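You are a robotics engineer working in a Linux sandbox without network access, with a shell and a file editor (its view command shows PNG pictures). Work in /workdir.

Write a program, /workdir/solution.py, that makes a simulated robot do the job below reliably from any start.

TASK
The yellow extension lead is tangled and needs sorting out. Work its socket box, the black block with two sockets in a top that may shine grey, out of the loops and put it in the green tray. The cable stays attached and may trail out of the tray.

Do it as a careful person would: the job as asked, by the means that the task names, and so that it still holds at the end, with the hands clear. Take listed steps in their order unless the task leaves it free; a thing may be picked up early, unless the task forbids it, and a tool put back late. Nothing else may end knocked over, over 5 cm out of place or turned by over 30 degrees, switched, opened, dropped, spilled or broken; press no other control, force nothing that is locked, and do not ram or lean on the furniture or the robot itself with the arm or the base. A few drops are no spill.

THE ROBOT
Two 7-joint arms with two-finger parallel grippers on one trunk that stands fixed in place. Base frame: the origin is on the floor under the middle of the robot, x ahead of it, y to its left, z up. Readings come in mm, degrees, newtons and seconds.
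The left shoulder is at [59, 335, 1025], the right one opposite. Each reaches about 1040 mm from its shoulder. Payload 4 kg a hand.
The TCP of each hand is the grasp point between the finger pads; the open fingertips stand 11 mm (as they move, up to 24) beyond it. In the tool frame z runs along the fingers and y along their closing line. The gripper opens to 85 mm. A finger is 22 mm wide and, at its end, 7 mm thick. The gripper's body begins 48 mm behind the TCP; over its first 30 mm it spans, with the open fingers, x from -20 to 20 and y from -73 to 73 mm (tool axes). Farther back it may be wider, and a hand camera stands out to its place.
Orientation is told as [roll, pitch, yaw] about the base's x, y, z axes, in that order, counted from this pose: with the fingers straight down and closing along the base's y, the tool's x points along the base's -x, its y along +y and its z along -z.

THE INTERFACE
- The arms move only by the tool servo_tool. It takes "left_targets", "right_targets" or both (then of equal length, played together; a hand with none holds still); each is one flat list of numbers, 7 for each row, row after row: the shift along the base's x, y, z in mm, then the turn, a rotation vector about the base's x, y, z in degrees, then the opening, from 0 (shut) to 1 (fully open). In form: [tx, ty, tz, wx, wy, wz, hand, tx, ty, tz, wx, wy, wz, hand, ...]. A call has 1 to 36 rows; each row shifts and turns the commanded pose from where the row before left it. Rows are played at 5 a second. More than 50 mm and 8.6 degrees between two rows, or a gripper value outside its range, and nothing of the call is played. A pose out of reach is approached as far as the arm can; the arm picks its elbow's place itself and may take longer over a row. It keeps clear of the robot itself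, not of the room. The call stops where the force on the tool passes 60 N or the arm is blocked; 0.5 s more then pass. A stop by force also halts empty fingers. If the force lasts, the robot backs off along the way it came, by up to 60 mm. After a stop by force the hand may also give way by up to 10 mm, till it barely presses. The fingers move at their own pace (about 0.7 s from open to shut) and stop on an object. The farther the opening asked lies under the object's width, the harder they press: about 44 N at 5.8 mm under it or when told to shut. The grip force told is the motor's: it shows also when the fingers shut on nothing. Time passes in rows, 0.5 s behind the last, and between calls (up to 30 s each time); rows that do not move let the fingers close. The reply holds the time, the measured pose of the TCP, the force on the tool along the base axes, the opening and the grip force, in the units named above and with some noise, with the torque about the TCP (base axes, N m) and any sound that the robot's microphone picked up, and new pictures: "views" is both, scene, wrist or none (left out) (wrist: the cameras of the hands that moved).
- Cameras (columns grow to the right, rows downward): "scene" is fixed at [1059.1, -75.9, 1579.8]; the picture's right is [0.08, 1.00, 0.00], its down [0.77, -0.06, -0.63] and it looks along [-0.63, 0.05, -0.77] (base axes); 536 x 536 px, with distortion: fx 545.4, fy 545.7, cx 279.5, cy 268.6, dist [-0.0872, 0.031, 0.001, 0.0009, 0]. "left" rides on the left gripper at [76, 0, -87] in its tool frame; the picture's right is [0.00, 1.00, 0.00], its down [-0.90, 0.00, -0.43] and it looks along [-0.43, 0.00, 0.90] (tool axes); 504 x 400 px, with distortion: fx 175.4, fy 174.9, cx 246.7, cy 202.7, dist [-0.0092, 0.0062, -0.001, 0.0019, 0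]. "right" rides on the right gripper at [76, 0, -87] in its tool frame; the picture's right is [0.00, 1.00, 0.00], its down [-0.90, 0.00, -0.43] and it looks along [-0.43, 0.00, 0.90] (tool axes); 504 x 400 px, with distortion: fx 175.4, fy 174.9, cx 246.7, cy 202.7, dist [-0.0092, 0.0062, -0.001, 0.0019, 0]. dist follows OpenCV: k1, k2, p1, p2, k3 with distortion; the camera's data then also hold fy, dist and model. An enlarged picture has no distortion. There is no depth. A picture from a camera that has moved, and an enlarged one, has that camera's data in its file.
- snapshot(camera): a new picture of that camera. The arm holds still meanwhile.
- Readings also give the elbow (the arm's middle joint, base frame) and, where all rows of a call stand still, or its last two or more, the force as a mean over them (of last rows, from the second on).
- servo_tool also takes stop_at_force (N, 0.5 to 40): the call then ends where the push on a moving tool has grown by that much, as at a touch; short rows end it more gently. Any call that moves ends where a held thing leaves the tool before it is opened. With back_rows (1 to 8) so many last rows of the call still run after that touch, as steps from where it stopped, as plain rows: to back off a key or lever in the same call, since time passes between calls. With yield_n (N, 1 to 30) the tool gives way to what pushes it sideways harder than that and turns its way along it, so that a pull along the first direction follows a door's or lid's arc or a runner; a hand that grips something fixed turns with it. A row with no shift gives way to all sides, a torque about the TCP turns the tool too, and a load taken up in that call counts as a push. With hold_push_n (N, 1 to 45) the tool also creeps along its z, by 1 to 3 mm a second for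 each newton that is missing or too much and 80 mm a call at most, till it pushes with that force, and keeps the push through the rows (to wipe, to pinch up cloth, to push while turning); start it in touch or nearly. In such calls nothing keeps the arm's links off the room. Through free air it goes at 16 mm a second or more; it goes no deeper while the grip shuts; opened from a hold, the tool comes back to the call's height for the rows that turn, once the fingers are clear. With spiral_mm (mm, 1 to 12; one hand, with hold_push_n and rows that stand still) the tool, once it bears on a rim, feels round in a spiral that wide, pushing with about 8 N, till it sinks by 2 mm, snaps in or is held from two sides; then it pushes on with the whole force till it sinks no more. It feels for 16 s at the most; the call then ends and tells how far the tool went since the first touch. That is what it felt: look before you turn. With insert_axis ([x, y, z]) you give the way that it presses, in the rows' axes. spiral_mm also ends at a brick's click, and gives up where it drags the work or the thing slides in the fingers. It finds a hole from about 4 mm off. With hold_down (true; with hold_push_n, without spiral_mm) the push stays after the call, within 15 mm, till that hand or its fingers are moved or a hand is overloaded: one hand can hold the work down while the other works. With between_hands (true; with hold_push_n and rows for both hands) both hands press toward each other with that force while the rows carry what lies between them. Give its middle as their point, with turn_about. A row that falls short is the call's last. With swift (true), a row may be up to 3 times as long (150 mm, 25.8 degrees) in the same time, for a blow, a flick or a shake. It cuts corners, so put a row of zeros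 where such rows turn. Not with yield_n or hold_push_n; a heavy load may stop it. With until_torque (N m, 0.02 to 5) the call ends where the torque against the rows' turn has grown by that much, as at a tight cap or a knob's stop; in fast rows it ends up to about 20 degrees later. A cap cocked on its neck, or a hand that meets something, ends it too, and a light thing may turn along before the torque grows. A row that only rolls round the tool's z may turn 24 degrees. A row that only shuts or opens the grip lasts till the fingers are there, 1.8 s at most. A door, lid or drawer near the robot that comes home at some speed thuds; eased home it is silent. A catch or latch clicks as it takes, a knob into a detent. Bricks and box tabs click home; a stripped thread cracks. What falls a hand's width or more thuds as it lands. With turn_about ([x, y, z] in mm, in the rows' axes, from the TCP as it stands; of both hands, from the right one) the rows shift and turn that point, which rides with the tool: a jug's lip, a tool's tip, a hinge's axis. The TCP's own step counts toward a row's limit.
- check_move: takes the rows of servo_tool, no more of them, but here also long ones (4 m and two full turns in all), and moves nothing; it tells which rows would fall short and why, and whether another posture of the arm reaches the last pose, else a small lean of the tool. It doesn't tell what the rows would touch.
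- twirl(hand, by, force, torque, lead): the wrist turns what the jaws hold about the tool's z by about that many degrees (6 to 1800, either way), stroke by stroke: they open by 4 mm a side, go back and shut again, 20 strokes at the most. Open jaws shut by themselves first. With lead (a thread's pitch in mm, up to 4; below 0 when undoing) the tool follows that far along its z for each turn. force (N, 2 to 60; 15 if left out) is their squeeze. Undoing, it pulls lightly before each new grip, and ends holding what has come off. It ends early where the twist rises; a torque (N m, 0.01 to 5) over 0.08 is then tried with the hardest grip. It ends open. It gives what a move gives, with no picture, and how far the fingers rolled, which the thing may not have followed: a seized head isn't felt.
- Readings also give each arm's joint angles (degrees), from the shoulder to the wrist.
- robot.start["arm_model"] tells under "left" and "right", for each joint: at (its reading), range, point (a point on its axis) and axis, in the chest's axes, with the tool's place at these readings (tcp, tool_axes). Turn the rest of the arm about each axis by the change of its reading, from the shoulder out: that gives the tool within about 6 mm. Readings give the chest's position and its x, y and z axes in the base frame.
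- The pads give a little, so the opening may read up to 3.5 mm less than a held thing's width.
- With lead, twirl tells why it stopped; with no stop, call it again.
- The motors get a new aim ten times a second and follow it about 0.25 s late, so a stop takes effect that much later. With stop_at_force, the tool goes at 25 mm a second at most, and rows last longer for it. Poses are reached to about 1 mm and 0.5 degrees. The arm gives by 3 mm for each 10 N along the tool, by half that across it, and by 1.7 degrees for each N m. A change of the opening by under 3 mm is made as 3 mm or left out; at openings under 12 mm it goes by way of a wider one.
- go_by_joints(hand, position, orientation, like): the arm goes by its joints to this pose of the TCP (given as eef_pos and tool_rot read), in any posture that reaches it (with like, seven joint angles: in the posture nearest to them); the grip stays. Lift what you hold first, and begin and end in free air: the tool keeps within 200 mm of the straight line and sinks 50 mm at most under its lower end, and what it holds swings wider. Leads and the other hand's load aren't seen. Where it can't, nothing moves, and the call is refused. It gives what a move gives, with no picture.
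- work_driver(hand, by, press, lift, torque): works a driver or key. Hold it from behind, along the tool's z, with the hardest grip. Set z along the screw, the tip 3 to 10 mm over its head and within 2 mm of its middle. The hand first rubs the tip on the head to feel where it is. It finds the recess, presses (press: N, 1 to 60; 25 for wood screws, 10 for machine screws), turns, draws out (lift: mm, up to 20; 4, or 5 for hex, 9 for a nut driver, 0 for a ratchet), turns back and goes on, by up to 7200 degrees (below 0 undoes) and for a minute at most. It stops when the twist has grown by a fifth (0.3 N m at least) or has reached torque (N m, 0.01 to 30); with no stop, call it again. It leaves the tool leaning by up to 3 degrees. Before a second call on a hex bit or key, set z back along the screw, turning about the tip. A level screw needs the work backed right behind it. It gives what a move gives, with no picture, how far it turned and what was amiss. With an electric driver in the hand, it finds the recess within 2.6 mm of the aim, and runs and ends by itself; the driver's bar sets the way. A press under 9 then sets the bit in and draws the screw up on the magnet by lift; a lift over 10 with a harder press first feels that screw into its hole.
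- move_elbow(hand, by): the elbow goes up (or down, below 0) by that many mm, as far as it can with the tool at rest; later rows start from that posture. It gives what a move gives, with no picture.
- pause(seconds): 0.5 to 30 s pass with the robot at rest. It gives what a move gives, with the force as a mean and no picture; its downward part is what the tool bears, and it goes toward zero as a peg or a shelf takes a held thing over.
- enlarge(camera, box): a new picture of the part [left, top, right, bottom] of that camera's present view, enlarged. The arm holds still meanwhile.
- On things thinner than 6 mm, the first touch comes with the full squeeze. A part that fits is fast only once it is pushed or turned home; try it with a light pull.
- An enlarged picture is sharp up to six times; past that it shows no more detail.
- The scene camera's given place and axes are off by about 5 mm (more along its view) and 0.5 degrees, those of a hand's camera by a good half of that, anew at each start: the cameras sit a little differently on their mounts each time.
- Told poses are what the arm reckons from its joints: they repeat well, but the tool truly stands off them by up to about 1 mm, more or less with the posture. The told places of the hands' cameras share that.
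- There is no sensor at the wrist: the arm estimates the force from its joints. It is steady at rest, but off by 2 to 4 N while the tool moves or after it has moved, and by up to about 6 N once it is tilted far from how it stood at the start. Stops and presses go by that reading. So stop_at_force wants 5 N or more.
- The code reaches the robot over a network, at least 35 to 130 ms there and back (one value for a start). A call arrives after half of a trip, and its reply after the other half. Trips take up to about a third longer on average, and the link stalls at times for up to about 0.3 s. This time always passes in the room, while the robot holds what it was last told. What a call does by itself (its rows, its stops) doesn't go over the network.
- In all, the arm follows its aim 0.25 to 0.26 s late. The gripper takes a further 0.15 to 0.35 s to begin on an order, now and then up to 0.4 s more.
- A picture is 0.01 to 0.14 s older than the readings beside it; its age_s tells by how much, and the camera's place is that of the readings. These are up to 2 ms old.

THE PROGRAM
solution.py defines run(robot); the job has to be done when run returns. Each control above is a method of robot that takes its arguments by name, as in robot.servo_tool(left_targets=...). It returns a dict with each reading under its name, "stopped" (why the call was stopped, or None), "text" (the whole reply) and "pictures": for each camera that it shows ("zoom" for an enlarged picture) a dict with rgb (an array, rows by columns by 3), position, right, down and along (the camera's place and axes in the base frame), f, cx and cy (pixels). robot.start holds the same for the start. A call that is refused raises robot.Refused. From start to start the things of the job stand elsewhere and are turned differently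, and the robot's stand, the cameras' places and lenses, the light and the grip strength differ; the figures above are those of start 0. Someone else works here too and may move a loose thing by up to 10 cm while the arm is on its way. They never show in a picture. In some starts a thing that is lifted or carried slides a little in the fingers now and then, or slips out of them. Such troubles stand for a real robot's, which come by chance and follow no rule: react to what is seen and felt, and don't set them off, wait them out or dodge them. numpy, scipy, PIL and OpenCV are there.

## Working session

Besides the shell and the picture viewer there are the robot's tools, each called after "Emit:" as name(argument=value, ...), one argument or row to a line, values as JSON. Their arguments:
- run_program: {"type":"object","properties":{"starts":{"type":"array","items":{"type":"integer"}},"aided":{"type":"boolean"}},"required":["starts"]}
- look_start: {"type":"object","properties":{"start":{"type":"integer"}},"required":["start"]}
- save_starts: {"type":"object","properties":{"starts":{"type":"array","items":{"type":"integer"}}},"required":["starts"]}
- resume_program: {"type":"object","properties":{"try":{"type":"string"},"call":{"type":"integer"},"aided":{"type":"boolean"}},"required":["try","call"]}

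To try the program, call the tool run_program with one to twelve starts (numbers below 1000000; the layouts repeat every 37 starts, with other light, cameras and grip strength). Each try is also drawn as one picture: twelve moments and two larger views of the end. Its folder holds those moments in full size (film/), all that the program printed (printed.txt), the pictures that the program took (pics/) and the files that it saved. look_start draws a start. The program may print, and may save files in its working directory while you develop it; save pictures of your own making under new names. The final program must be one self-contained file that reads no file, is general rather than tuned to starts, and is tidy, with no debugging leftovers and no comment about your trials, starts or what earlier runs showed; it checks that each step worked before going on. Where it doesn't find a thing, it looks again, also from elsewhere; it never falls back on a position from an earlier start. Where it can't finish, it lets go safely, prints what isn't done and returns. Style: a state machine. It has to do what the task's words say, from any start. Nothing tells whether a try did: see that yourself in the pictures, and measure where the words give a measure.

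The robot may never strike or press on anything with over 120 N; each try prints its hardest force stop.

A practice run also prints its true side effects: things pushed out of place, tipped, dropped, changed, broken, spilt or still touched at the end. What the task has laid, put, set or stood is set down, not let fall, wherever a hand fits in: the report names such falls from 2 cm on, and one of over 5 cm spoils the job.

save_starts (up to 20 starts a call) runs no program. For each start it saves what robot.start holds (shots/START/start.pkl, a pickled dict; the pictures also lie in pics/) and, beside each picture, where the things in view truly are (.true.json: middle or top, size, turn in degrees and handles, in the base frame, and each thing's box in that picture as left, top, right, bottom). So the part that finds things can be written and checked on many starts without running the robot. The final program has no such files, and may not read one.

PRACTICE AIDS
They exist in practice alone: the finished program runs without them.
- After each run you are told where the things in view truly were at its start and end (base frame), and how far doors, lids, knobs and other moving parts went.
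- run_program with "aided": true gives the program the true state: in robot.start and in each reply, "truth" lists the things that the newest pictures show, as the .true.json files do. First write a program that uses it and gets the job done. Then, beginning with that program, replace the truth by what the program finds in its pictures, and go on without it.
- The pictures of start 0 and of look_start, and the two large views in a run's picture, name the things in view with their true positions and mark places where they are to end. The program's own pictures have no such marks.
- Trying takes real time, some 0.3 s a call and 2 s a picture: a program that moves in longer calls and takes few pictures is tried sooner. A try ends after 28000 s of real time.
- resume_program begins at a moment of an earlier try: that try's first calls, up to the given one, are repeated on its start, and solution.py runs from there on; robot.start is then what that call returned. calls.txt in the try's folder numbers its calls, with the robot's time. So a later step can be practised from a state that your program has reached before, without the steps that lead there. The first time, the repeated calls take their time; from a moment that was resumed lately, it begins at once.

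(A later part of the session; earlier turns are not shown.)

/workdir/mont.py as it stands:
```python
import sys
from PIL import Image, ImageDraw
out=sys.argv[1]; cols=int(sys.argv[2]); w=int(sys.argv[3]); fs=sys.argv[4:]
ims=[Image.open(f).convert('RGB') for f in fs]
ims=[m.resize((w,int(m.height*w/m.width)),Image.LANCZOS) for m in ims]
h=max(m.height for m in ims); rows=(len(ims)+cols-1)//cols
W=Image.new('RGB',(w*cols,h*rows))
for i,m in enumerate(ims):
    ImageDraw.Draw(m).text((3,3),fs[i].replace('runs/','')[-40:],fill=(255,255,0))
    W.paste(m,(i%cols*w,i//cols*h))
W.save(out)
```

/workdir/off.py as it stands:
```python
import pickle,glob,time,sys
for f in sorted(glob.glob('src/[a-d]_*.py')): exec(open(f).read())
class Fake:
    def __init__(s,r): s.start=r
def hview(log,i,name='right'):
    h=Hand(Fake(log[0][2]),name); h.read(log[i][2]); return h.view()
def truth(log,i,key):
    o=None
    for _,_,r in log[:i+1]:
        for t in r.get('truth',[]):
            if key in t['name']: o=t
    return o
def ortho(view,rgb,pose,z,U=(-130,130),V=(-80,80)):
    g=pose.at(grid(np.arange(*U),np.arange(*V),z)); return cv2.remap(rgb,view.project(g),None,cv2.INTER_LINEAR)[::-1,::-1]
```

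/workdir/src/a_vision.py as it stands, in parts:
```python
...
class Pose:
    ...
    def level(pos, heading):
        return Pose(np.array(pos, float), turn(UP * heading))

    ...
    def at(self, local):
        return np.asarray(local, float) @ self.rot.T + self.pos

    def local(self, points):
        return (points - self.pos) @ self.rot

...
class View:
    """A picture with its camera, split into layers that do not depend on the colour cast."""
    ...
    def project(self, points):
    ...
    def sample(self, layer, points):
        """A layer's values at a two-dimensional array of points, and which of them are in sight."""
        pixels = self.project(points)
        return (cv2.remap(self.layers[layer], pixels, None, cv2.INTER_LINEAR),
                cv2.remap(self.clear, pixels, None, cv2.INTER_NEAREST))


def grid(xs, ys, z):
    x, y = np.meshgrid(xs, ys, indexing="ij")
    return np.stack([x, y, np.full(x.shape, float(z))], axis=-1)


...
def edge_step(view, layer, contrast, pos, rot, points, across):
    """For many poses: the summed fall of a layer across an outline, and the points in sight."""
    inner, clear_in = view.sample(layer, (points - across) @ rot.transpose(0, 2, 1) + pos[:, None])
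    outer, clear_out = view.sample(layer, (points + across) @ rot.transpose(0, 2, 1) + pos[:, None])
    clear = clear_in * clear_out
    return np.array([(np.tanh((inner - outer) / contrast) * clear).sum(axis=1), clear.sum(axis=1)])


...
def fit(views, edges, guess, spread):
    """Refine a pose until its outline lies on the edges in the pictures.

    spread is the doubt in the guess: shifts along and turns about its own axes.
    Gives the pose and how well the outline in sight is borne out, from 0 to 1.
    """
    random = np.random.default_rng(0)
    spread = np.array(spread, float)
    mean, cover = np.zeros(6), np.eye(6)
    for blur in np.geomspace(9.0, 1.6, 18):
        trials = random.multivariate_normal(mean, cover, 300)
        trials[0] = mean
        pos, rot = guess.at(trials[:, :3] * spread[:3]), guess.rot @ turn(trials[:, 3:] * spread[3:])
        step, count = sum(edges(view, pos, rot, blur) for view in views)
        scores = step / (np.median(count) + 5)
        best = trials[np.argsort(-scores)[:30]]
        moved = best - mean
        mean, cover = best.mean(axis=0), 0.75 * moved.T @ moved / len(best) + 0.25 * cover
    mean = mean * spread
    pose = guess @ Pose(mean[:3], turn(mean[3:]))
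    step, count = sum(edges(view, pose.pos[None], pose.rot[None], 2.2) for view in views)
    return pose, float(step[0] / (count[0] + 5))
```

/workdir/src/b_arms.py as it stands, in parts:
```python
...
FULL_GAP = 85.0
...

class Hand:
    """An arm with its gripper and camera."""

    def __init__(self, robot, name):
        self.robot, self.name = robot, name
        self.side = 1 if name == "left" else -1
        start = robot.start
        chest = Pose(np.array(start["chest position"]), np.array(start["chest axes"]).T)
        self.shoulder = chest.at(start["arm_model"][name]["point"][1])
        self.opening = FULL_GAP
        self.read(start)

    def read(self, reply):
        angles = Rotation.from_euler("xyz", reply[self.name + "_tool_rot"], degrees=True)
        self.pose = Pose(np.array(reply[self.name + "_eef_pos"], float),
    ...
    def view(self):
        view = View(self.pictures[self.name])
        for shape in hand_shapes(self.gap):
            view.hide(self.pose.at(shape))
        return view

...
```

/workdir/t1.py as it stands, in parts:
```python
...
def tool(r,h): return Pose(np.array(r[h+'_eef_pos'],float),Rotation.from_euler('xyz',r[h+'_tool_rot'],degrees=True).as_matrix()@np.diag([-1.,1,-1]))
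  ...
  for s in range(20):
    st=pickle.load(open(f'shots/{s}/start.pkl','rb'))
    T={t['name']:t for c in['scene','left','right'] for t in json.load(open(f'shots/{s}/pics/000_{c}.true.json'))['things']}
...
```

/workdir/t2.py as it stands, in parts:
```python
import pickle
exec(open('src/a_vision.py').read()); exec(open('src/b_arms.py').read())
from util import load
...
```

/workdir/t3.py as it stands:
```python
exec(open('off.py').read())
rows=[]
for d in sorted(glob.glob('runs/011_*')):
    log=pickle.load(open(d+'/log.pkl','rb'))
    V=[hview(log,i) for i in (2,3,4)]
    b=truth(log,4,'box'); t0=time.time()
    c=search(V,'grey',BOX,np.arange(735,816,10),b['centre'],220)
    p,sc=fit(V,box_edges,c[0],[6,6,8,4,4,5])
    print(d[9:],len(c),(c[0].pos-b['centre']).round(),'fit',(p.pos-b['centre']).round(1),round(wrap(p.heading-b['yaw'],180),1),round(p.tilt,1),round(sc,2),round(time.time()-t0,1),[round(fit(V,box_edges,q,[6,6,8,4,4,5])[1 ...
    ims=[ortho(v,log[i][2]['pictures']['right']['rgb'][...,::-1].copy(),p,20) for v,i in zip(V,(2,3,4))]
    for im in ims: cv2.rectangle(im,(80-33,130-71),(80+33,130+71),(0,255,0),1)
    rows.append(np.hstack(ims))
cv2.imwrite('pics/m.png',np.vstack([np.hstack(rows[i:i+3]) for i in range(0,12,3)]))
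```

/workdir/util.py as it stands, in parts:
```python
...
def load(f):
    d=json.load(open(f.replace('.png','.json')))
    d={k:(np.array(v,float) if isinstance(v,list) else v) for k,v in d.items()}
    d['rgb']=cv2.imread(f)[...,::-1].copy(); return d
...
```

View /workdir/pics/m.png

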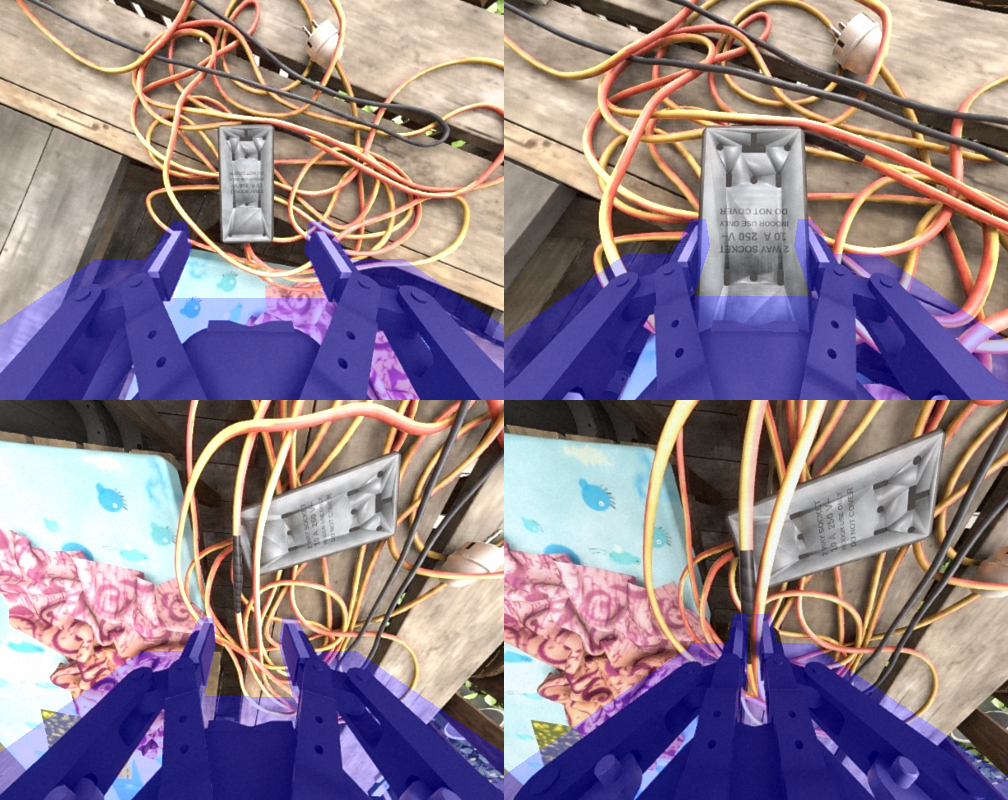

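```bash
cd /workdir && sed -i 's/\[::-1,::-1\]$/[::-1,::-1].copy()/' off.py && python t3.py
```

```text
start0 7 [ 5.  0. -9.] fit [-1.4 -2.8  2.7] 0.0 3.3 0.81 0.4 [0.51, 0.42, 0.4]
start1 7 [ 0.  0. -9.] fit [-1.  -0.9  0.1] -0.0 3.2 0.81 0.4 [0.57, 0.49, 0.26]
start10 5 [-5.  0.  1.] fit [-3.1  1.4  1.7] -0.0 3.1 0.78 0.4 [0.55, 0.35, 0.34]
start11 4 [ 0.  0. -9.] fit [-2.9 -1.4  0.5] 0.1 3.1 0.82 0.4 [0.4, 0.47, 0.3]
start12 6 [0. 0. 1.] fit [1.5 1.5 6.9] -0.1 3.0 0.79 0.4 [0.36, 0.33, 0.52]
start16 7 [-5.  0. -9.] fit [-4.1  1.1 -3.9] -0.0 2.9 0.78 0.4 [0.38, 0.51, 0.25]
start17 5 [0. 0. 1.] fit [-1.5 -0.8  5.7] -0.0 2.5 0.77 0.4 [0.56, 0.39, 0.23]
start19 4 [-5.  5. -9.] fit [-1.6  5.2 -6.2] -0.2 2.8 0.82 0.4 [0.57, 0.56, 0.22]
start2 6 [-5.  0.  1.] fit [-4.3  1.3  2. ] 0.1 2.7 0.81 0.4 [0.59, 0.27, 0.51]
start5 5 [ 0.  5. -9.] fit [-2.7  6.2  1.8] 0.1 3.1 0.86 0.6 [0.52, 0.46, 0.31]
start7 6 [-5.  0.  1.] fit [-3.2 -0.4  5.6] 0.4 2.5 0.76 0.5 [0.35, 0.4, 0.23]
start8 7 [0. 5. 1.] fit [1.  2.3 2.7] -0.0 3.0 0.77 0.4 [0.55, 0.44, 0.48]
```

View /workdir/pics/m.png

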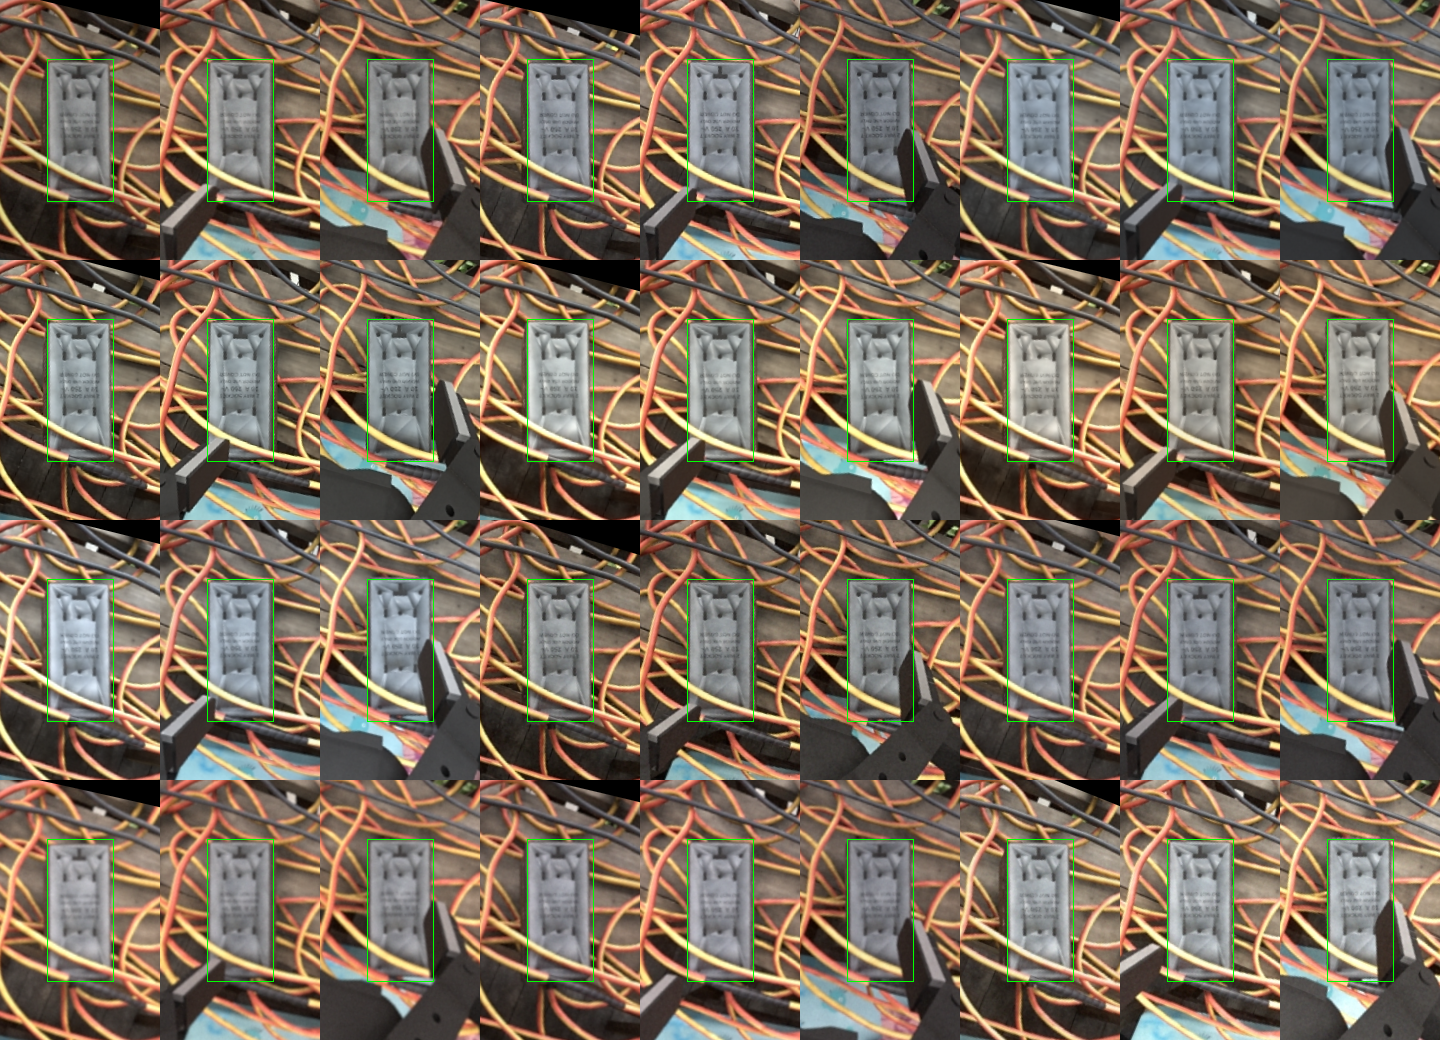

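```bash
cd /workdir && python - <<'E'
exec(open('off.py').read())
rows=[]
for s in (0,5,12,19,10,7):
    log=pickle.load(open(f'runs/011_start{s}/log.pkl','rb'))
    m=np.mean([log[i][2]['pictures']['right']['rgb'] for i in (0,2,3,4)],axis=0)[195:400,90:420,::-1]
    rows.append(cv2.resize(255*(m/255)**0.6,None,fx=2.2,fy=2.2,interpolation=cv2.INTER_CUBIC))
    p=log[0][2]['pictures']['right']; print(s,p['f'],p['cx'],p['cy'],p['dist'],p['rgb'].shape, Hand(Fake(log[0][2]),'right').pose.local(p['position']).round(1))
cv2.imwrite('pics/m.png',np.vstack([np.hstack(rows[i:i+2]) for i in range(0,6,2)]).clip(0,255).astype('u1'))
E
```

```text
0 175.4 246.7 202.7 [-0.0092  0.0062 -0.001   0.0019  0.    ] (400, 504, 3) [ 75.   -0.8 -87.9]
5 175.4 246.7 202.7 [-0.0092  0.0062 -0.001   0.0019  0.    ] (400, 504, 3) [ 74.8  -0.4 -87.9]
12 175.4 246.7 202.7 [-0.0092  0.0062 -0.001   0.0019  0.    ] (400, 504, 3) [ 74.8  -0.8 -88. ]
19 175.4 246.7 202.7 [-0.0092  0.0062 -0.001   0.0019  0.    ] (400, 504, 3) [ 74.8  -0.5 -88. ]
10 175.4 246.7 202.7 [-0.0092  0.0062 -0.001   0.0019  0.    ] (400, 504, 3) [ 74.6  -0.7 -87.9]
7 175.4 246.7 202.7 [-0.0092  0.0062 -0.001   0.0019  0.    ] (400, 504, 3) [ 75.   -0.7 -87.6]
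```

View /workdir/pics/m.png

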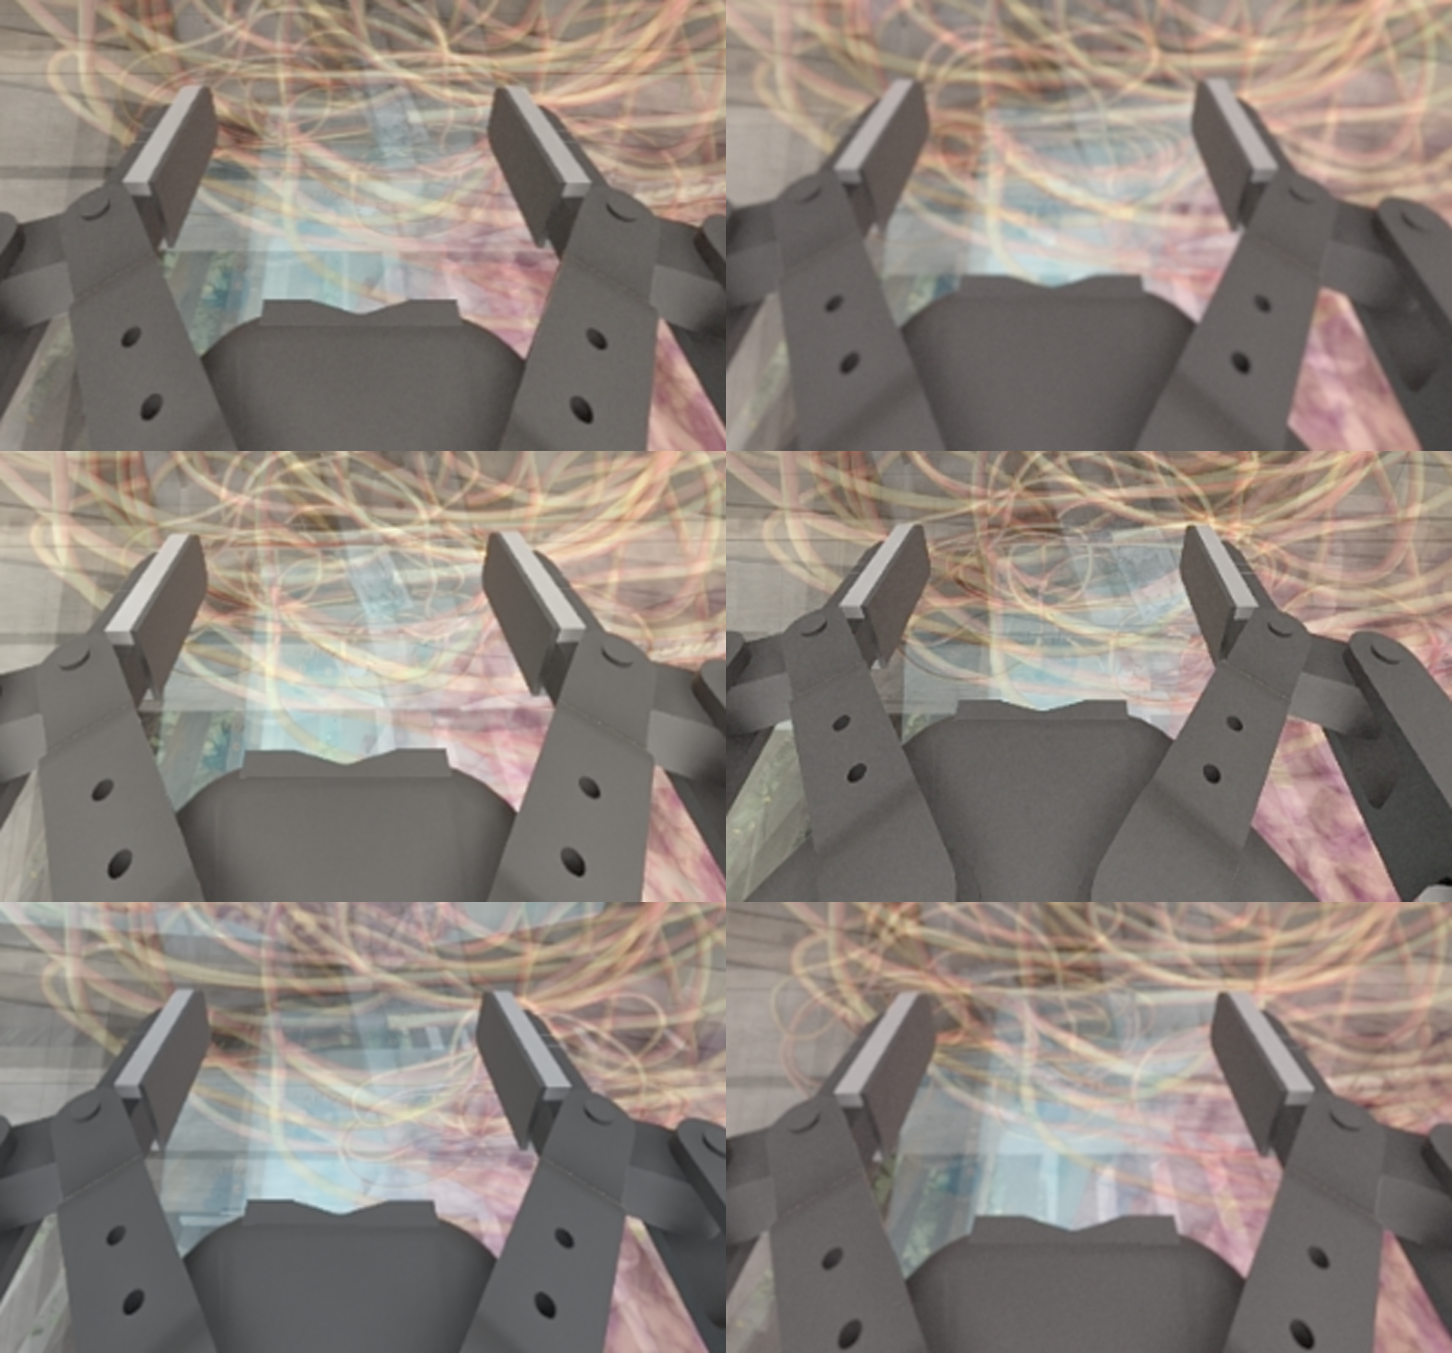

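```bash
cd /workdir && cat > t4.py <<'E'
exec(open('off.py').read())
from scipy.optimize import least_squares
# measure hole centres and regress with box errors
PAD=[43.5,50.0,-26.5,9.5]
def pad_edges(view,pos,rot,blur):
    P=[];N=[]
    for s in(-1,1):
        for z in np.linspace(-24,4,8):
            P+=[(11,s*PAD[0],z),(11,s*PAD[1],z)];N+=[(0,-s,0),(0,s,0)]
        for y in np.linspace(45,48.5,3):
            P+=[(11,s*y,PAD[2])];N+=[(0,0,-1)]
    return edge_step(view,'light',0.5,pos,rot,np.array(P),np.array(N)*blur/2.5)
def holes(p):
    g=np.log(p['rgb'].mean(2).astype('f4')+10); d=cv2.GaussianBlur(g,(0,0),5)-cv2.GaussianBlur(g,(0,0),2.2)
    return d
D=[]
for d in sorted(glob.glob('runs/011_*')):
    log=pickle.load(open(d+'/log.pkl','rb'))
    h=Hand(Fake(log[0][2]),'right'); v=h.view()
    p,sc=fit([v],pad_edges,h.pose,[3,3,3,0,0,0]); off=h.pose.local(p.pos)
    dog=holes(h.pictures['right']); H=[];PX=[]
    for s in(-1,1):
        for y,z in((36,-56),(29,-66)):
            g=np.stack(np.meshgrid([19.5],s*y+np.arange(-5,5,.1),z+np.arange(-4.5,4.5,.1),indexing='ij'),-1)[0]
            px=v.project(p.at(g)); m=cv2.remap(dog,px,None,cv2.INTER_CUBIC); i=np.unravel_index(m.argmax(),m.shape); H.append(g[i][1:]); PX.append(px[i])
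    V=[hview(log,i) for i in (2,3,4)]; b=truth(log,4,'box')
    q,_=fit(V,box_edges,Pose.level(b['centre'],23),[4,4,4,3,3,3])
    h.read(log[2][2]); e=(q.pos-b['centre'])@h.pose.rot
    print(d[9:].ljust(8),off.round(1),round(sc,2),'box err in tool',e.round(1),'resid',(e-off).round(1),np.round(H,1).ravel())
E
python t4.py
```

```text
start0   [ 6.1 -3.5 25.4] 0.11 box err in tool [-0.6  2.5 -2.9] resid [ -6.7   6.1 -28.3] [-33.8 -60.5 -33.9 -63.3  40.9 -54.   24.  -68.4]
start1   [10.8 17.4  6.6] 0.1 box err in tool [-1.1  0.8 -0.5] resid [-11.8 -16.6  -7.1] [-31.5 -53.6 -24.1 -65.2  37.6 -53.7  32.1 -62.9]
start10  [22.9 19.2  5.9] 0.19 box err in tool [-1.9 -1.7 -2.8] resid [-24.8 -20.9  -8.7] [-33.2 -58.7 -28.8 -62.6  37.9 -58.5  27.4 -70.1]
start11  [14.4 17.2  0.2] 0.1 box err in tool [-2.6  1.1 -1.8] resid [-17.  -16.1  -2. ] [-33.9 -59.6 -26.1 -66.2  37.6 -60.   33.9 -67.5]
start12  [  4.3 -27.8  18.7] 0.22 box err in tool [ 4.4 -1.3 -5.4] resid [  0.1  26.5 -24.1] [-35.7 -53.9 -32.6 -63.3  40.1 -54.2  33.9 -62.4]
start16  [24.3  3.7  5.1] 0.11 box err in tool [-5.2 -1.6  1.7] resid [-29.5  -5.3  -3.3] [-39.8 -54.4 -24.7 -66.3  35.4 -54.1  33.9 -67.5]
start17  [13.  -2.1  9.2] 0.2 box err in tool [ 1.   0.5 -5.8] resid [-12.    2.6 -15. ] [-31.1 -51.7 -26.  -62.2  34.5 -51.6  29.6 -62.3]
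start19  [-4.9  6.8 36.9] 0.1 box err in tool [-3.5 -5.4  5.2] resid [  1.4 -12.1 -31.6] [-41.  -60.5 -24.1 -66.4  32.9 -51.6  33.1 -61.6]
start2   [ 30.2 -18.1  12.2] 0.19 box err in tool [-3.  -1.8 -3.4] resid [-33.2  16.3 -15.6] [-36.4 -54.3 -33.3 -61.6  37.4 -52.3  30.4 -62.2]
start5   [12.4 10.2  3.6] 0.11 box err in tool [-0.7 -6.4 -1.9] resid [-13.2 -16.6  -5.5] [-40.6 -54.8 -28.3 -66.9  39.5 -58.4  24.3 -63. ]
start7   [14.9 17.9 -2.2] 0.11 box err in tool [-0.5 -0.2 -6.4] resid [-15.4 -18.2  -4.2] [-35.8 -60.3 -34.  -61.6  32.6 -59.6  32.3 -65.1]
start8   [10.   4.2  8.7] 0.14 box err in tool [ 2.  -2.3 -1.9] resid [ -8.   -6.5 -10.6] [-37.7 -56.  -29.1 -68.3  31.3 -51.6  27.9 -67.2]
```

```bash
cd /workdir && sed -i "s/v=h.view()/v=View(h.pictures['right'])/" t4.py && python t4.py
```

```text
start0   [-1.9  1.3 -4.1] 0.5 box err in tool [-0.6  2.5 -2.9] resid [1.3 1.3 1.2] [-39.8 -51.6 -24.1 -64.5  40.9 -57.3  24.  -64.5]
start1   [-2.   0.2  0.1] 0.51 box err in tool [-1.1  0.8 -0.5] resid [ 0.9  0.6 -0.6] [-39.3 -57.9 -24.1 -64.5  38.6 -58.   24.  -64.5]
start10  [-4.  -1.7 -2.6] 0.6 box err in tool [-1.9 -1.7 -2.8] resid [ 2.1 -0.1 -0.2] [-39.6 -51.6 -24.1 -64.5  39.8 -51.9  24.  -64.5]
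start11  [-4.2 -0.5 -1.5] 0.58 box err in tool [-2.6  1.1 -1.8] resid [ 1.6  1.6 -0.2] [-39.9 -56.8 -24.1 -64.1  39.8 -51.9  24.  -64.5]
start12  [ 0.4 -0.7 -5.3] 0.49 box err in tool [ 4.4 -1.3 -5.4] resid [ 4.  -0.6 -0.1] [-41.  -57.8 -24.1 -64.5  39.1 -56.5  24.  -64. ]
start16  [ 2.2  2.1 -3.9] 0.43 box err in tool [-5.2 -1.6  1.7] resid [-7.4 -3.7  5.6] [-31.1 -55.7 -25.3 -61.6  35.1 -56.7  26.6 -66.1]
start17  [-1.5  0.1 -2.8] 0.52 box err in tool [ 1.   0.5 -5.8] resid [ 2.5  0.4 -3. ] [-39.9 -51.6 -24.1 -64.4  39.4 -57.3  24.  -64.2]
start19  [ 1.9 -1.6 -0.2] 0.4 box err in tool [-3.5 -5.4  5.2] resid [-5.5 -3.8  5.5] [-41.  -57.9 -25.2 -61.8  36.5 -57.9  28.2 -64.5]
start2   [-3.2 -2.  -3.1] 0.58 box err in tool [-3.  -1.8 -3.4] resid [ 0.2  0.2 -0.3] [-40.7 -57.  -24.1 -64.6  38.2 -55.2  24.  -64.6]
start5   [ 2.7  0.3 -6.7] 0.4 box err in tool [-0.7 -6.4 -1.9] resid [-3.5 -6.7  4.7] [-31.1 -53.6 -31.3 -65.9  35.7 -54.7  24.6 -65.9]
start7   [-1.6 -0.4 -5.9] 0.46 box err in tool [-0.5 -0.2 -6.4] resid [ 1.   0.1 -0.5] [-39.5 -51.6 -24.1 -64.   39.2 -55.8  24.  -64.1]
start8   [ 2.7 -2.3 -1.5] 0.54 box err in tool [ 2.  -2.3 -1.9] resid [-0.7 -0.  -0.4] [-41.  -59.  -24.1 -64.6  39.7 -52.2  24.  -64.6]
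```

```bash
cd /workdir && cat > t4.py <<'E'
exec(open('off.py').read())
from scipy.optimize import least_squares
D=[]
for d in sorted(glob.glob('runs/011_*')):
    log=pickle.load(open(d+'/log.pkl','rb'))
    h=Hand(Fake(log[0][2]),'right'); h.read(log[2][2]); v=View(h.pictures['right'])
    g=np.log(np.mean([log[i][2]['pictures']['right']['rgb'].mean(2) for i in (2,3,4)],0).astype('f4')+10)
    g=cv2.GaussianBlur(g,(0,0),1); dog=cv2.GaussianBlur(cv2.morphologyEx(g,cv2.MORPH_BLACKHAT,cv2.getStructuringElement(cv2.MORPH_ELLIPSE,(15,15))),(0,0),3)
    V=[hview(log,i) for i in (2,3,4)]; b=truth(log,4,'box')
    q,_=fit(V,box_edges,Pose.level(b['centre'],23),[4,4,4,3,3,3])
    e=(q.pos-b['centre'])@h.pose.rot
    G=np.stack(np.meshgrid([0],np.arange(-60,60,.2),np.arange(20,-80,-.2),indexing='ij'),-1)[0].transpose(1,0,2)
    D.append([cv2.remap(g,v.project(h.pose.at(G+[x,0,0]+e)),None,cv2.INTER_LINEAR) for x in(11,19.5)])
    print(h.pose.local(v.eye).round(1),end=' ')
m=np.hstack(np.mean(D,0)); m=cv2.cvtColor(cv2.normalize(m.clip(3.2,6),None,0,255,cv2.NORM_MINMAX).astype('u1'),cv2.COLOR_GRAY2BGR)
m[::50,::3]=(0,0,255); m[::3,::50]=(0,0,255)
cv2.imwrite('pics/m.png',m)
E
python t4.py
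```

```text
[ 74.9  -0.6 -87.8] [ 74.8  -0.7 -87.9] [ 74.8  -0.6 -87.6] [ 75.1  -0.9 -87.7] [ 74.9  -0.5 -87.9] [ 74.9  -0.6 -87.9] [ 74.8  -0.9 -87.9] [ 75.   -0.7 -87.8] [ 74.7  -0.9 -87.6] [ 74.6  -0.5 -88.2] [ 75.   -0.6 -87.9] [ 75.1  -0.9 -87.8] 
```

View /workdir/pics/m.png

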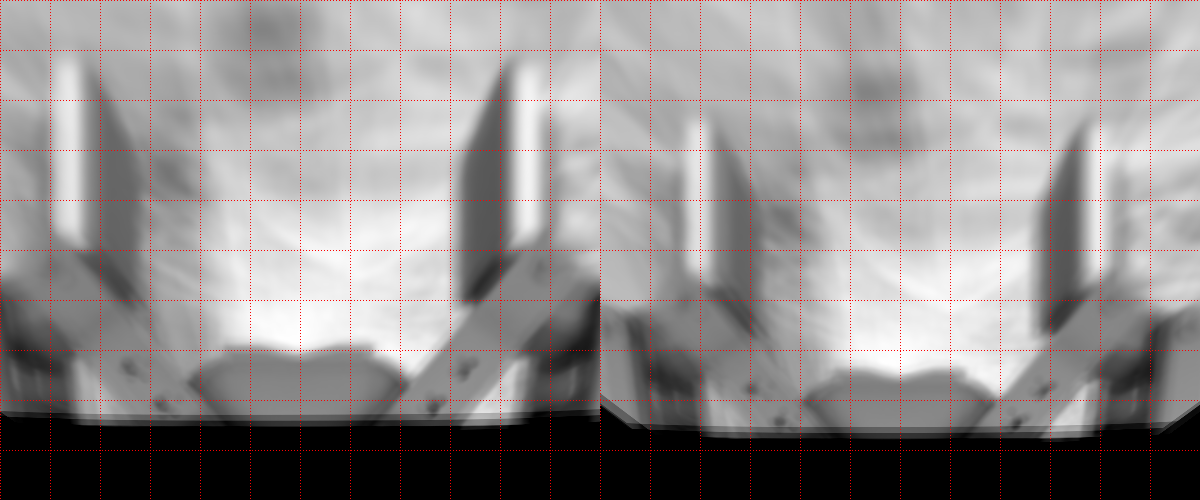

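```bash
cd /workdir && python - <<'E'
s=open('src/b_arms.py').read()
s=s.replace('''class Hand:
''','''def camera_error(picture, tool):
    """How far, in the tool frame, a hand's camera sits from its told place.

    Found from where it sees the open gripper's light pad edges and dark link holes.
    """
    points, darkward = [], []
    for side in (-1, 1):
        for z in np.linspace(-24, 2, 4):
            points += [(11, side * 43.0, z), (11, side * 49.3, z)]
            darkward += [(0, -side * 2, 0), (0, side * 2, 0)]
        for hole in ((19.5, side * 29.3, -58.0), (19.5, side * 23.8, -64.5)):
            for way in np.array([(0, 1, 0), (0, -1, 0), (0, 0, 1), (0, 0, -1)]):
                points.append(hole + way * 1.6)
                darkward.append(-way)
    shifts = np.array(list(itertools.product(np.linspace(-10.5, 10.5, 29), repeat=3)))
    step, _ = edge_step(View(picture), "light", 0.4, tool.at(-shifts), tool.rot[None],
                        np.array(points), np.array(darkward))
    return shifts[step.argmax()] if step.max() > 0.25 * len(points) else np.zeros(3)


class Hand:
''')
s=s.replace('''        self.read(start)

''','''        self.read(start)
        self.camera_error = camera_error(self.pictures[name], self.pose)

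''')
s=s.replace('''        view = View(self.pictures[self.name])
''','''        view = View(self.pictures[self.name])
        view.eye += self.pose.rot @ self.camera_error
''')
open('src/b_arms.py','w').write(s)
s=open('off.py').read()
s=s.replace('''    h=Hand(Fake(log[0][2]),name); h.read''','''    k=(id(log),log[0][2]['text'],name)
    if k not in _H: _H[k]=Hand(Fake(log[0][2]),name)
    h=_H[k]; h.read''').replace('class Fake','_H={}\nclass Fake')
open('off.py','w').write(s)
E
cat > t4.py <<'E'
exec(open('off.py').read())
src=open('src/b_arms.py').read(); exec(src[src.index('def camera_error'):src.index('class Hand')].replace('def camera_error','def ce').replace('    return shifts[','    far=np.linalg.norm(shifts-shifts[step.argmax()],axis=1)>4\n    return shifts[step.argmax()],round(step.max()/32,2),round(step[far].max()/32,2)\n    return shifts['))
for d in sorted(glob.glob('runs/011_*')):
    log=pickle.load(open(d+'/log.pkl','rb')); t0=time.time()
    h=Hand(Fake(log[0][2]),'right'); t1=time.time()
    V=[hview(log,i) for i in (2,3,4)]; b=truth(log,4,'box')
    q,sc=fit(V,box_edges,Pose.level(b['centre'],23),[4,4,4,3,3,3])
    o=[]
    for i in(0,2,3): h.read(log[i][2]); o.append(ce(h.pictures['right'],h.pose)[0].tolist())
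    print(d[9:].ljust(8),(q.pos-b['centre']).round(1),round(sc,2),round(t1-t0,1),o)
for s in range(20):
    st=pickle.load(open(f'shots/{s}/start.pkl','rb'))
    print(s,*[str(x) for n in('left','right') for x in ce(st['pictures'][n],Hand(Fake(st),n).pose)])
E
python t4.py
```

```text
start0   [ 1.7 -0.8  0.4] 0.8 0.3 [[2.25, -1.5, 3.75], [2.25, -1.5, 3.75], [2.25, -1.5, 3.0]]
start1   [ 1.1 -0.7  1. ] 0.79 0.2 [[2.25, 0.0, 0.0], [2.25, 0.0, 0.0], [2.25, 0.0, 0.0]]
start10  [1.4 0.6 1.1] 0.76 0.2 [[3.75, 1.5, 3.0], [4.5, 1.5, 2.25], [3.75, 1.5, 3.0]]
start11  [ 1.2 -1.5  0.8] 0.82 0.2 [[3.75, 0.75, 1.5], [3.75, 0.75, 1.5], [3.0, 0.75, 1.5]]
start12  [3.5 1.2 2.9] 0.8 0.2 [[0.0, 0.75, 4.5], [0.0, 0.75, 4.5], [-0.75, 0.75, 4.5]]
start16  [-1.1  0.1 -1.2] 0.76 0.2 [[3.75, 1.5, -1.5], [3.0, 1.5, -1.5], [3.0, 1.5, -0.75]]
start17  [ 1.8 -0.   2.8] 0.75 0.3 [[1.5, 0.0, 2.25], [0.75, 0.0, 3.0], [0.75, 0.0, 3.0]]
start19  [ 0.8 -0.6 -0.6] 0.82 0.2 [[3.75, 6.0, -5.25], [3.0, 6.0, -5.25], [3.75, 6.0, -5.25]]
start2   [-0.2 -0.5  0.5] 0.81 0.2 [[3.0, 2.25, 3.0], [3.0, 2.25, 3.0], [3.0, 2.25, 3.75]]
start5   [0.4 2.6 3.7] 0.86 0.2 [[3.0, 3.75, -0.75], [2.25, 3.75, 0.0], [3.0, 4.5, -0.75]]
start7   [0.3 0.4 1.5] 0.76 0.2 [[1.5, 0.0, 5.25], [1.5, 0.0, 6.0], [1.5, 0.0, 6.0]]
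start8   [-1.   0.2 -0.4] 0.78 0.2 [[-3.0, 2.25, 1.5], [-3.0, 2.25, 1.5], [-3.0, 2.25, 1.5]]
0 [-0.75  1.5  -1.5 ] 0.76 0.4 [ 2.25 -1.5   3.75] 0.72 0.38
1 [ 0.75 -0.75 -6.75] 0.78 0.48 [2.25 0.   0.  ] 0.78 0.38
2 [-3.    1.5   0.75] 0.79 0.46 [3.   2.25 3.  ] 0.83 0.49
3 [-4.5   1.5   6.75] 0.51 0.43 [ 2.25 -0.75  0.  ] 0.73 0.43
4 [-1.5   0.75 -5.25] 0.68 0.43 [2.25 0.75 2.25] 0.71 0.42
5 [-3.   1.5 -1.5] 0.8 0.45 [ 3.    3.75 -0.75] 0.73 0.4
6 [-3.75 -1.5   1.5 ] 0.83 0.49 [-1.5  0.   4.5] 0.77 0.4
7 [-0.75  1.5  -2.25] 0.7 0.36 [1.5  0.   5.25] 0.54 0.36
8 [-3.75  2.25  3.75] 0.68 0.41 [-3.    2.25  1.5 ] 0.82 0.47
9 [-0.75 -0.75  0.75] 0.79 0.41 [0.75 0.   0.75] 0.71 0.35
10 [ 0.  -1.5 -1.5] 0.75 0.41 [3.75 1.5  3.  ] 0.78 0.61
11 [1.5 0.  0. ] 0.75 0.43 [3.75 0.75 1.5 ] 0.89 0.52
12 [ 6.75 -6.   -8.25] 0.42 0.42 [0.   0.75 4.5 ] 0.73 0.38
13 [-5.25 -1.5   7.5 ] 0.53 0.43 [-1.5  -1.5  -2.25] 0.74 0.47
14 [-3.75  0.75  1.5 ] 0.76 0.45 [0.75 1.5  1.5 ] 0.74 0.38
15 [-0.75  1.5  -0.75] 0.69 0.38 [4.5  0.   0.75] 0.7 0.35
16 [-0.75  0.    2.25] 0.76 0.39 [ 3.75  1.5  -1.5 ] 0.73 0.44
17 [ 0.75  1.5  -0.75] 0.75 0.41 [1.5  0.   2.25] 0.78 0.42
18 [ 0.75  0.   -3.  ] 0.62 0.35 [3.   1.5  0.75] 0.7 0.4
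19 [-3.   -0.75  1.5 ] 0.78 0.46 [ 3.75  6.   -5.25] 0.77 0.51
```

```bash
cd /workdir && python mont.py pics/m.png 3 504 shots/12/pics/000_left.png shots/3/pics/000_left.png shots/7/pics/000_right.png
```

```text
(no output)
```

View /workdir/pics/m.png

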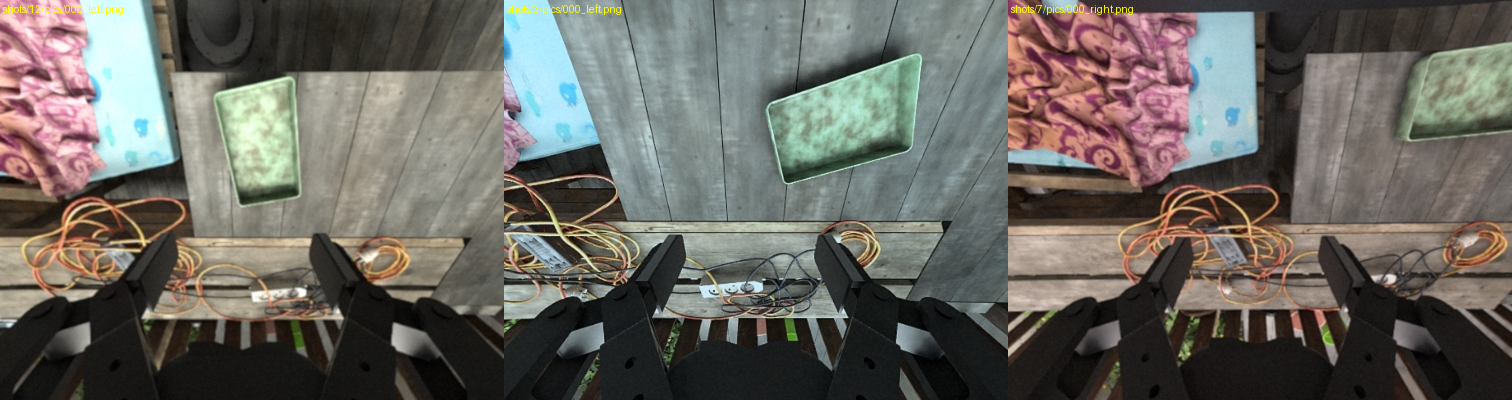

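```bash
cd /workdir && python - <<'E'
s=open('src/b_arms.py').read()
s=s.replace('''    return shifts[step.argmax()] if step.max() > 0.25 * len(points) else np.zeros(3)
''','''    return shifts[step.argmax()], step.max() / len(points)
''')
s=s.replace('''sits from its told place.
''','''sits from its told place, and how sure that is.
''')
s=s.replace('''        self.read(start)
        self.camera_error = camera_error(self.pictures[name], self.pose)
''','''        self.camera_error, self.camera_score = np.zeros(3), 0.48
        self.read(start)
''')
s=s.replace('''        view = View(self.pictures[self.name])
''','''        """The hand's newest picture, with the camera's place put right and the gripper left out."""
        picture = self.pictures[self.name]
        if self.gap > FULL_GAP - 1 and self.camera_score < 0.7:
            error, score = camera_error(picture, self.pose)
            if score > self.camera_score:
                self.camera_error, self.camera_score = error, score
        view = View(picture)
''')
open('src/b_arms.py','w').write(s)
s=open('src/a_vision.py').read()
s=s.replace('''        scores = step / (np.median(count) + 5)
''','''        scores = step / (np.median(count) + 5) - 0.003 * (trials ** 2).sum(axis=1)
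''')
open('src/a_vision.py','w').write(s)
E
cat > t5.py <<'E'
exec(open('off.py').read())
sets=[]
for d in sorted(glob.glob('runs/011_*')):
    log=pickle.load(open(d+'/log.pkl','rb'))
    sets.append((d[9:],[hview(log,i) for i in (2,3,4)],truth(log,4,'box')))
st=pickle.load(open('shots/3/start.pkl','rb')); L=[(0,0,st)]+[(0,0,r) for r in pickle.load(open('runs/010_start3/log.pkl','rb'))]
sets+= [('tab',[hview(L,i) for i in I],truth(L,I[-1],'box')) for I in((1,2,3),(5,6,7))]
rows=[]
for n,V,b in sets:
    p,sc=fit(V,box_edges,Pose.level(b['centre'],b['yaw']+180),[4,4,4,3,3,3])
    print(n,(p.pos-b['centre']).round(1),round(sc,2))
    ims=[]
    for z in(23.5,0):
        g=p.at(grid(np.arange(-130,130),np.arange(-60,60),z))
        val,cl=np.moveaxis([v.sample('warm',g) for v in V],1,0)
        ims.append(((val*cl).sum(0)/(cl.sum(0)+1e-3))[::-1,::-1])
    rows.append(np.hstack(ims))
im=np.vstack([np.hstack(rows[i:i+7]) for i in(0,7)])
cv2.imwrite('pics/m.png',cv2.applyColorMap(((im+0.5)/1.5*255).clip(0,255).astype('u1'),cv2.COLORMAP_TURBO))
E
python t5.py
```

```text
start0 [ 1.8 -0.8  0.5] 0.8
start1 [ 1.1 -0.5  0.7] 0.79
start10 [1.8 0.8 2. ] 0.77
start11 [ 1.1 -1.5  0.7] 0.82
start12 [3.4 1.1 3. ] 0.8
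start16 [-1.9 -0.2 -0.9] 0.78
start17 [ 1.3 -0.3  1.9] 0.75
start19 [ 0.2 -0.5 -1.4] 0.82
start2 [-0.1 -0.5  0.7] 0.81
start5 [-0.1  2.5  2.8] 0.86
start7 [0.6 0.5 0.9] 0.76
start8 [-1.   0.2  0. ] 0.78
tab [0.7 0.8 2.7] 0.83
tab [1.4 1.7 1.9] 0.82
```

View /workdir/pics/m.png

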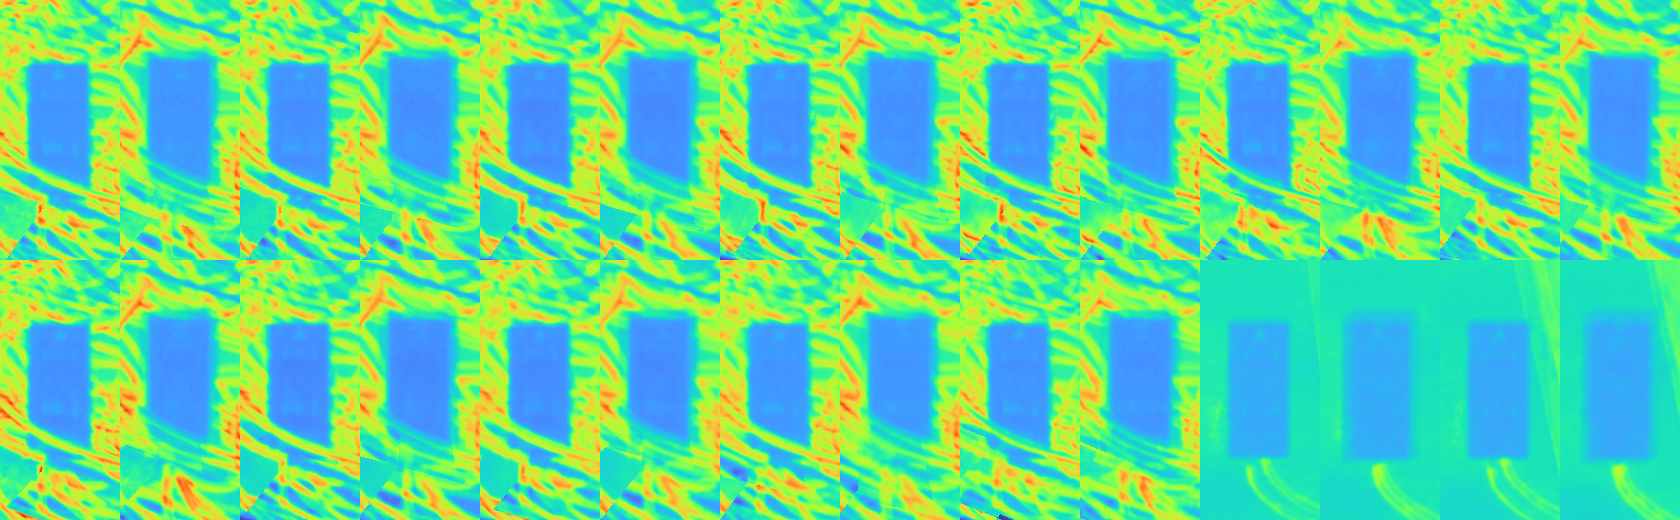

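```bash
cd /workdir && cat > t6.py <<'E'
exec(open('t5.py').read().split('rows=[]')[0])
A=[]
for n,V,b in sets:
    p,sc=fit(V,box_edges,Pose.level(b['centre'],b['yaw']+180),[4,4,4,3,3,3])
    g=p.at(grid(np.arange(-80,80,.25),np.arange(-40,40,.25),20))
    val,cl=np.moveaxis([v.sample('light',g) for v in V],1,0)
    A.append(((val*cl).sum(0)/(cl.sum(0)+1e-3))[::-1,::-1])
    M=np.array([[(60,0,20),(55,0,20),(34,14,20),(34,-14,20)]],float)
    o=[]
    for v in V:
        a,ca=v.sample('light',p.at(M)); b_,cb=v.sample('light',p.at(M*[-1,-1,1])); o.append(((b_-a)*ca*cb)[0].round(2))
    print(n,*o)
m=np.hstack([np.mean(A[:12],0),A[0],A[-2],A[-1]]); m=cv2.cvtColor(cv2.normalize(m.clip(4,6),None,0,255,cv2.NORM_MINMAX).astype('u1'),cv2.COLOR_GRAY2BGR)
m[::40,::4]=(0,0,255); m[::4,::40]=(0,0,255)
cv2.imwrite('pics/m.png',m)
E
python t6.py
```

```text
start0 [ 0.29 -0.24  0.73  0.65] [0.18 0.9  0.82 0.36] [0.35 0.87 0.73 0.57]
start1 [ 0.4  -0.02  0.57  0.64] [0.35 0.65 0.76 0.25] [0.34 0.84 0.8  0.34]
start10 [0.28 0.02 0.57 0.46] [0.29 0.84 0.62 0.21] [0.49 0.8  0.66 0.44]
start11 [ 0.34 -0.32  0.73  0.42] [0.28 0.82 0.81 0.23] [0.51 0.72 0.61 0.45]
start12 [ 0.35 -0.46  0.71  0.66] [0.17 0.92 0.87 0.36] [0.43 0.8  0.81 0.58]
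start16 [ 0.26 -0.44  0.79  0.76] [0.32 0.69 0.87 0.36] [0.24 0.91 0.54 0.53]
start17 [ 0.35 -0.22  0.79  0.47] [0.38 0.89 0.74 0.47] [0.22 0.85 0.76 0.29]
start19 [ 0.33 -0.23  0.73  0.5 ] [-0.02  0.81  0.83  0.36] [0.47 0.76 0.69 0.46]
start2 [0.39 0.05 0.62 0.47] [0.04 0.79 0.6  0.34] [0.48 0.79 0.64 0.44]
start5 [ 0.21 -0.04  0.56  0.36] [0.3  0.39 0.57 0.38] [0.   0.67 0.7  0.2 ]
start7 [ 0.25 -0.28  0.55  0.48] [0.2  0.75 0.66 0.3 ] [0.41 0.91 0.   0.4 ]
start8 [ 0.31 -0.03  0.81  0.54] [0.38 0.73 0.67 0.42] [0.47 0.94 0.   0.3 ]
tab [0.73 0.61 0.68 0.27] [0.48 0.47 0.62 0.03] [-0. -0.  0.  0.]
tab [0.72 0.61 0.65 0.17] [0.58 0.55 0.65 0.14] [-0. -0.  0.  0.]
```

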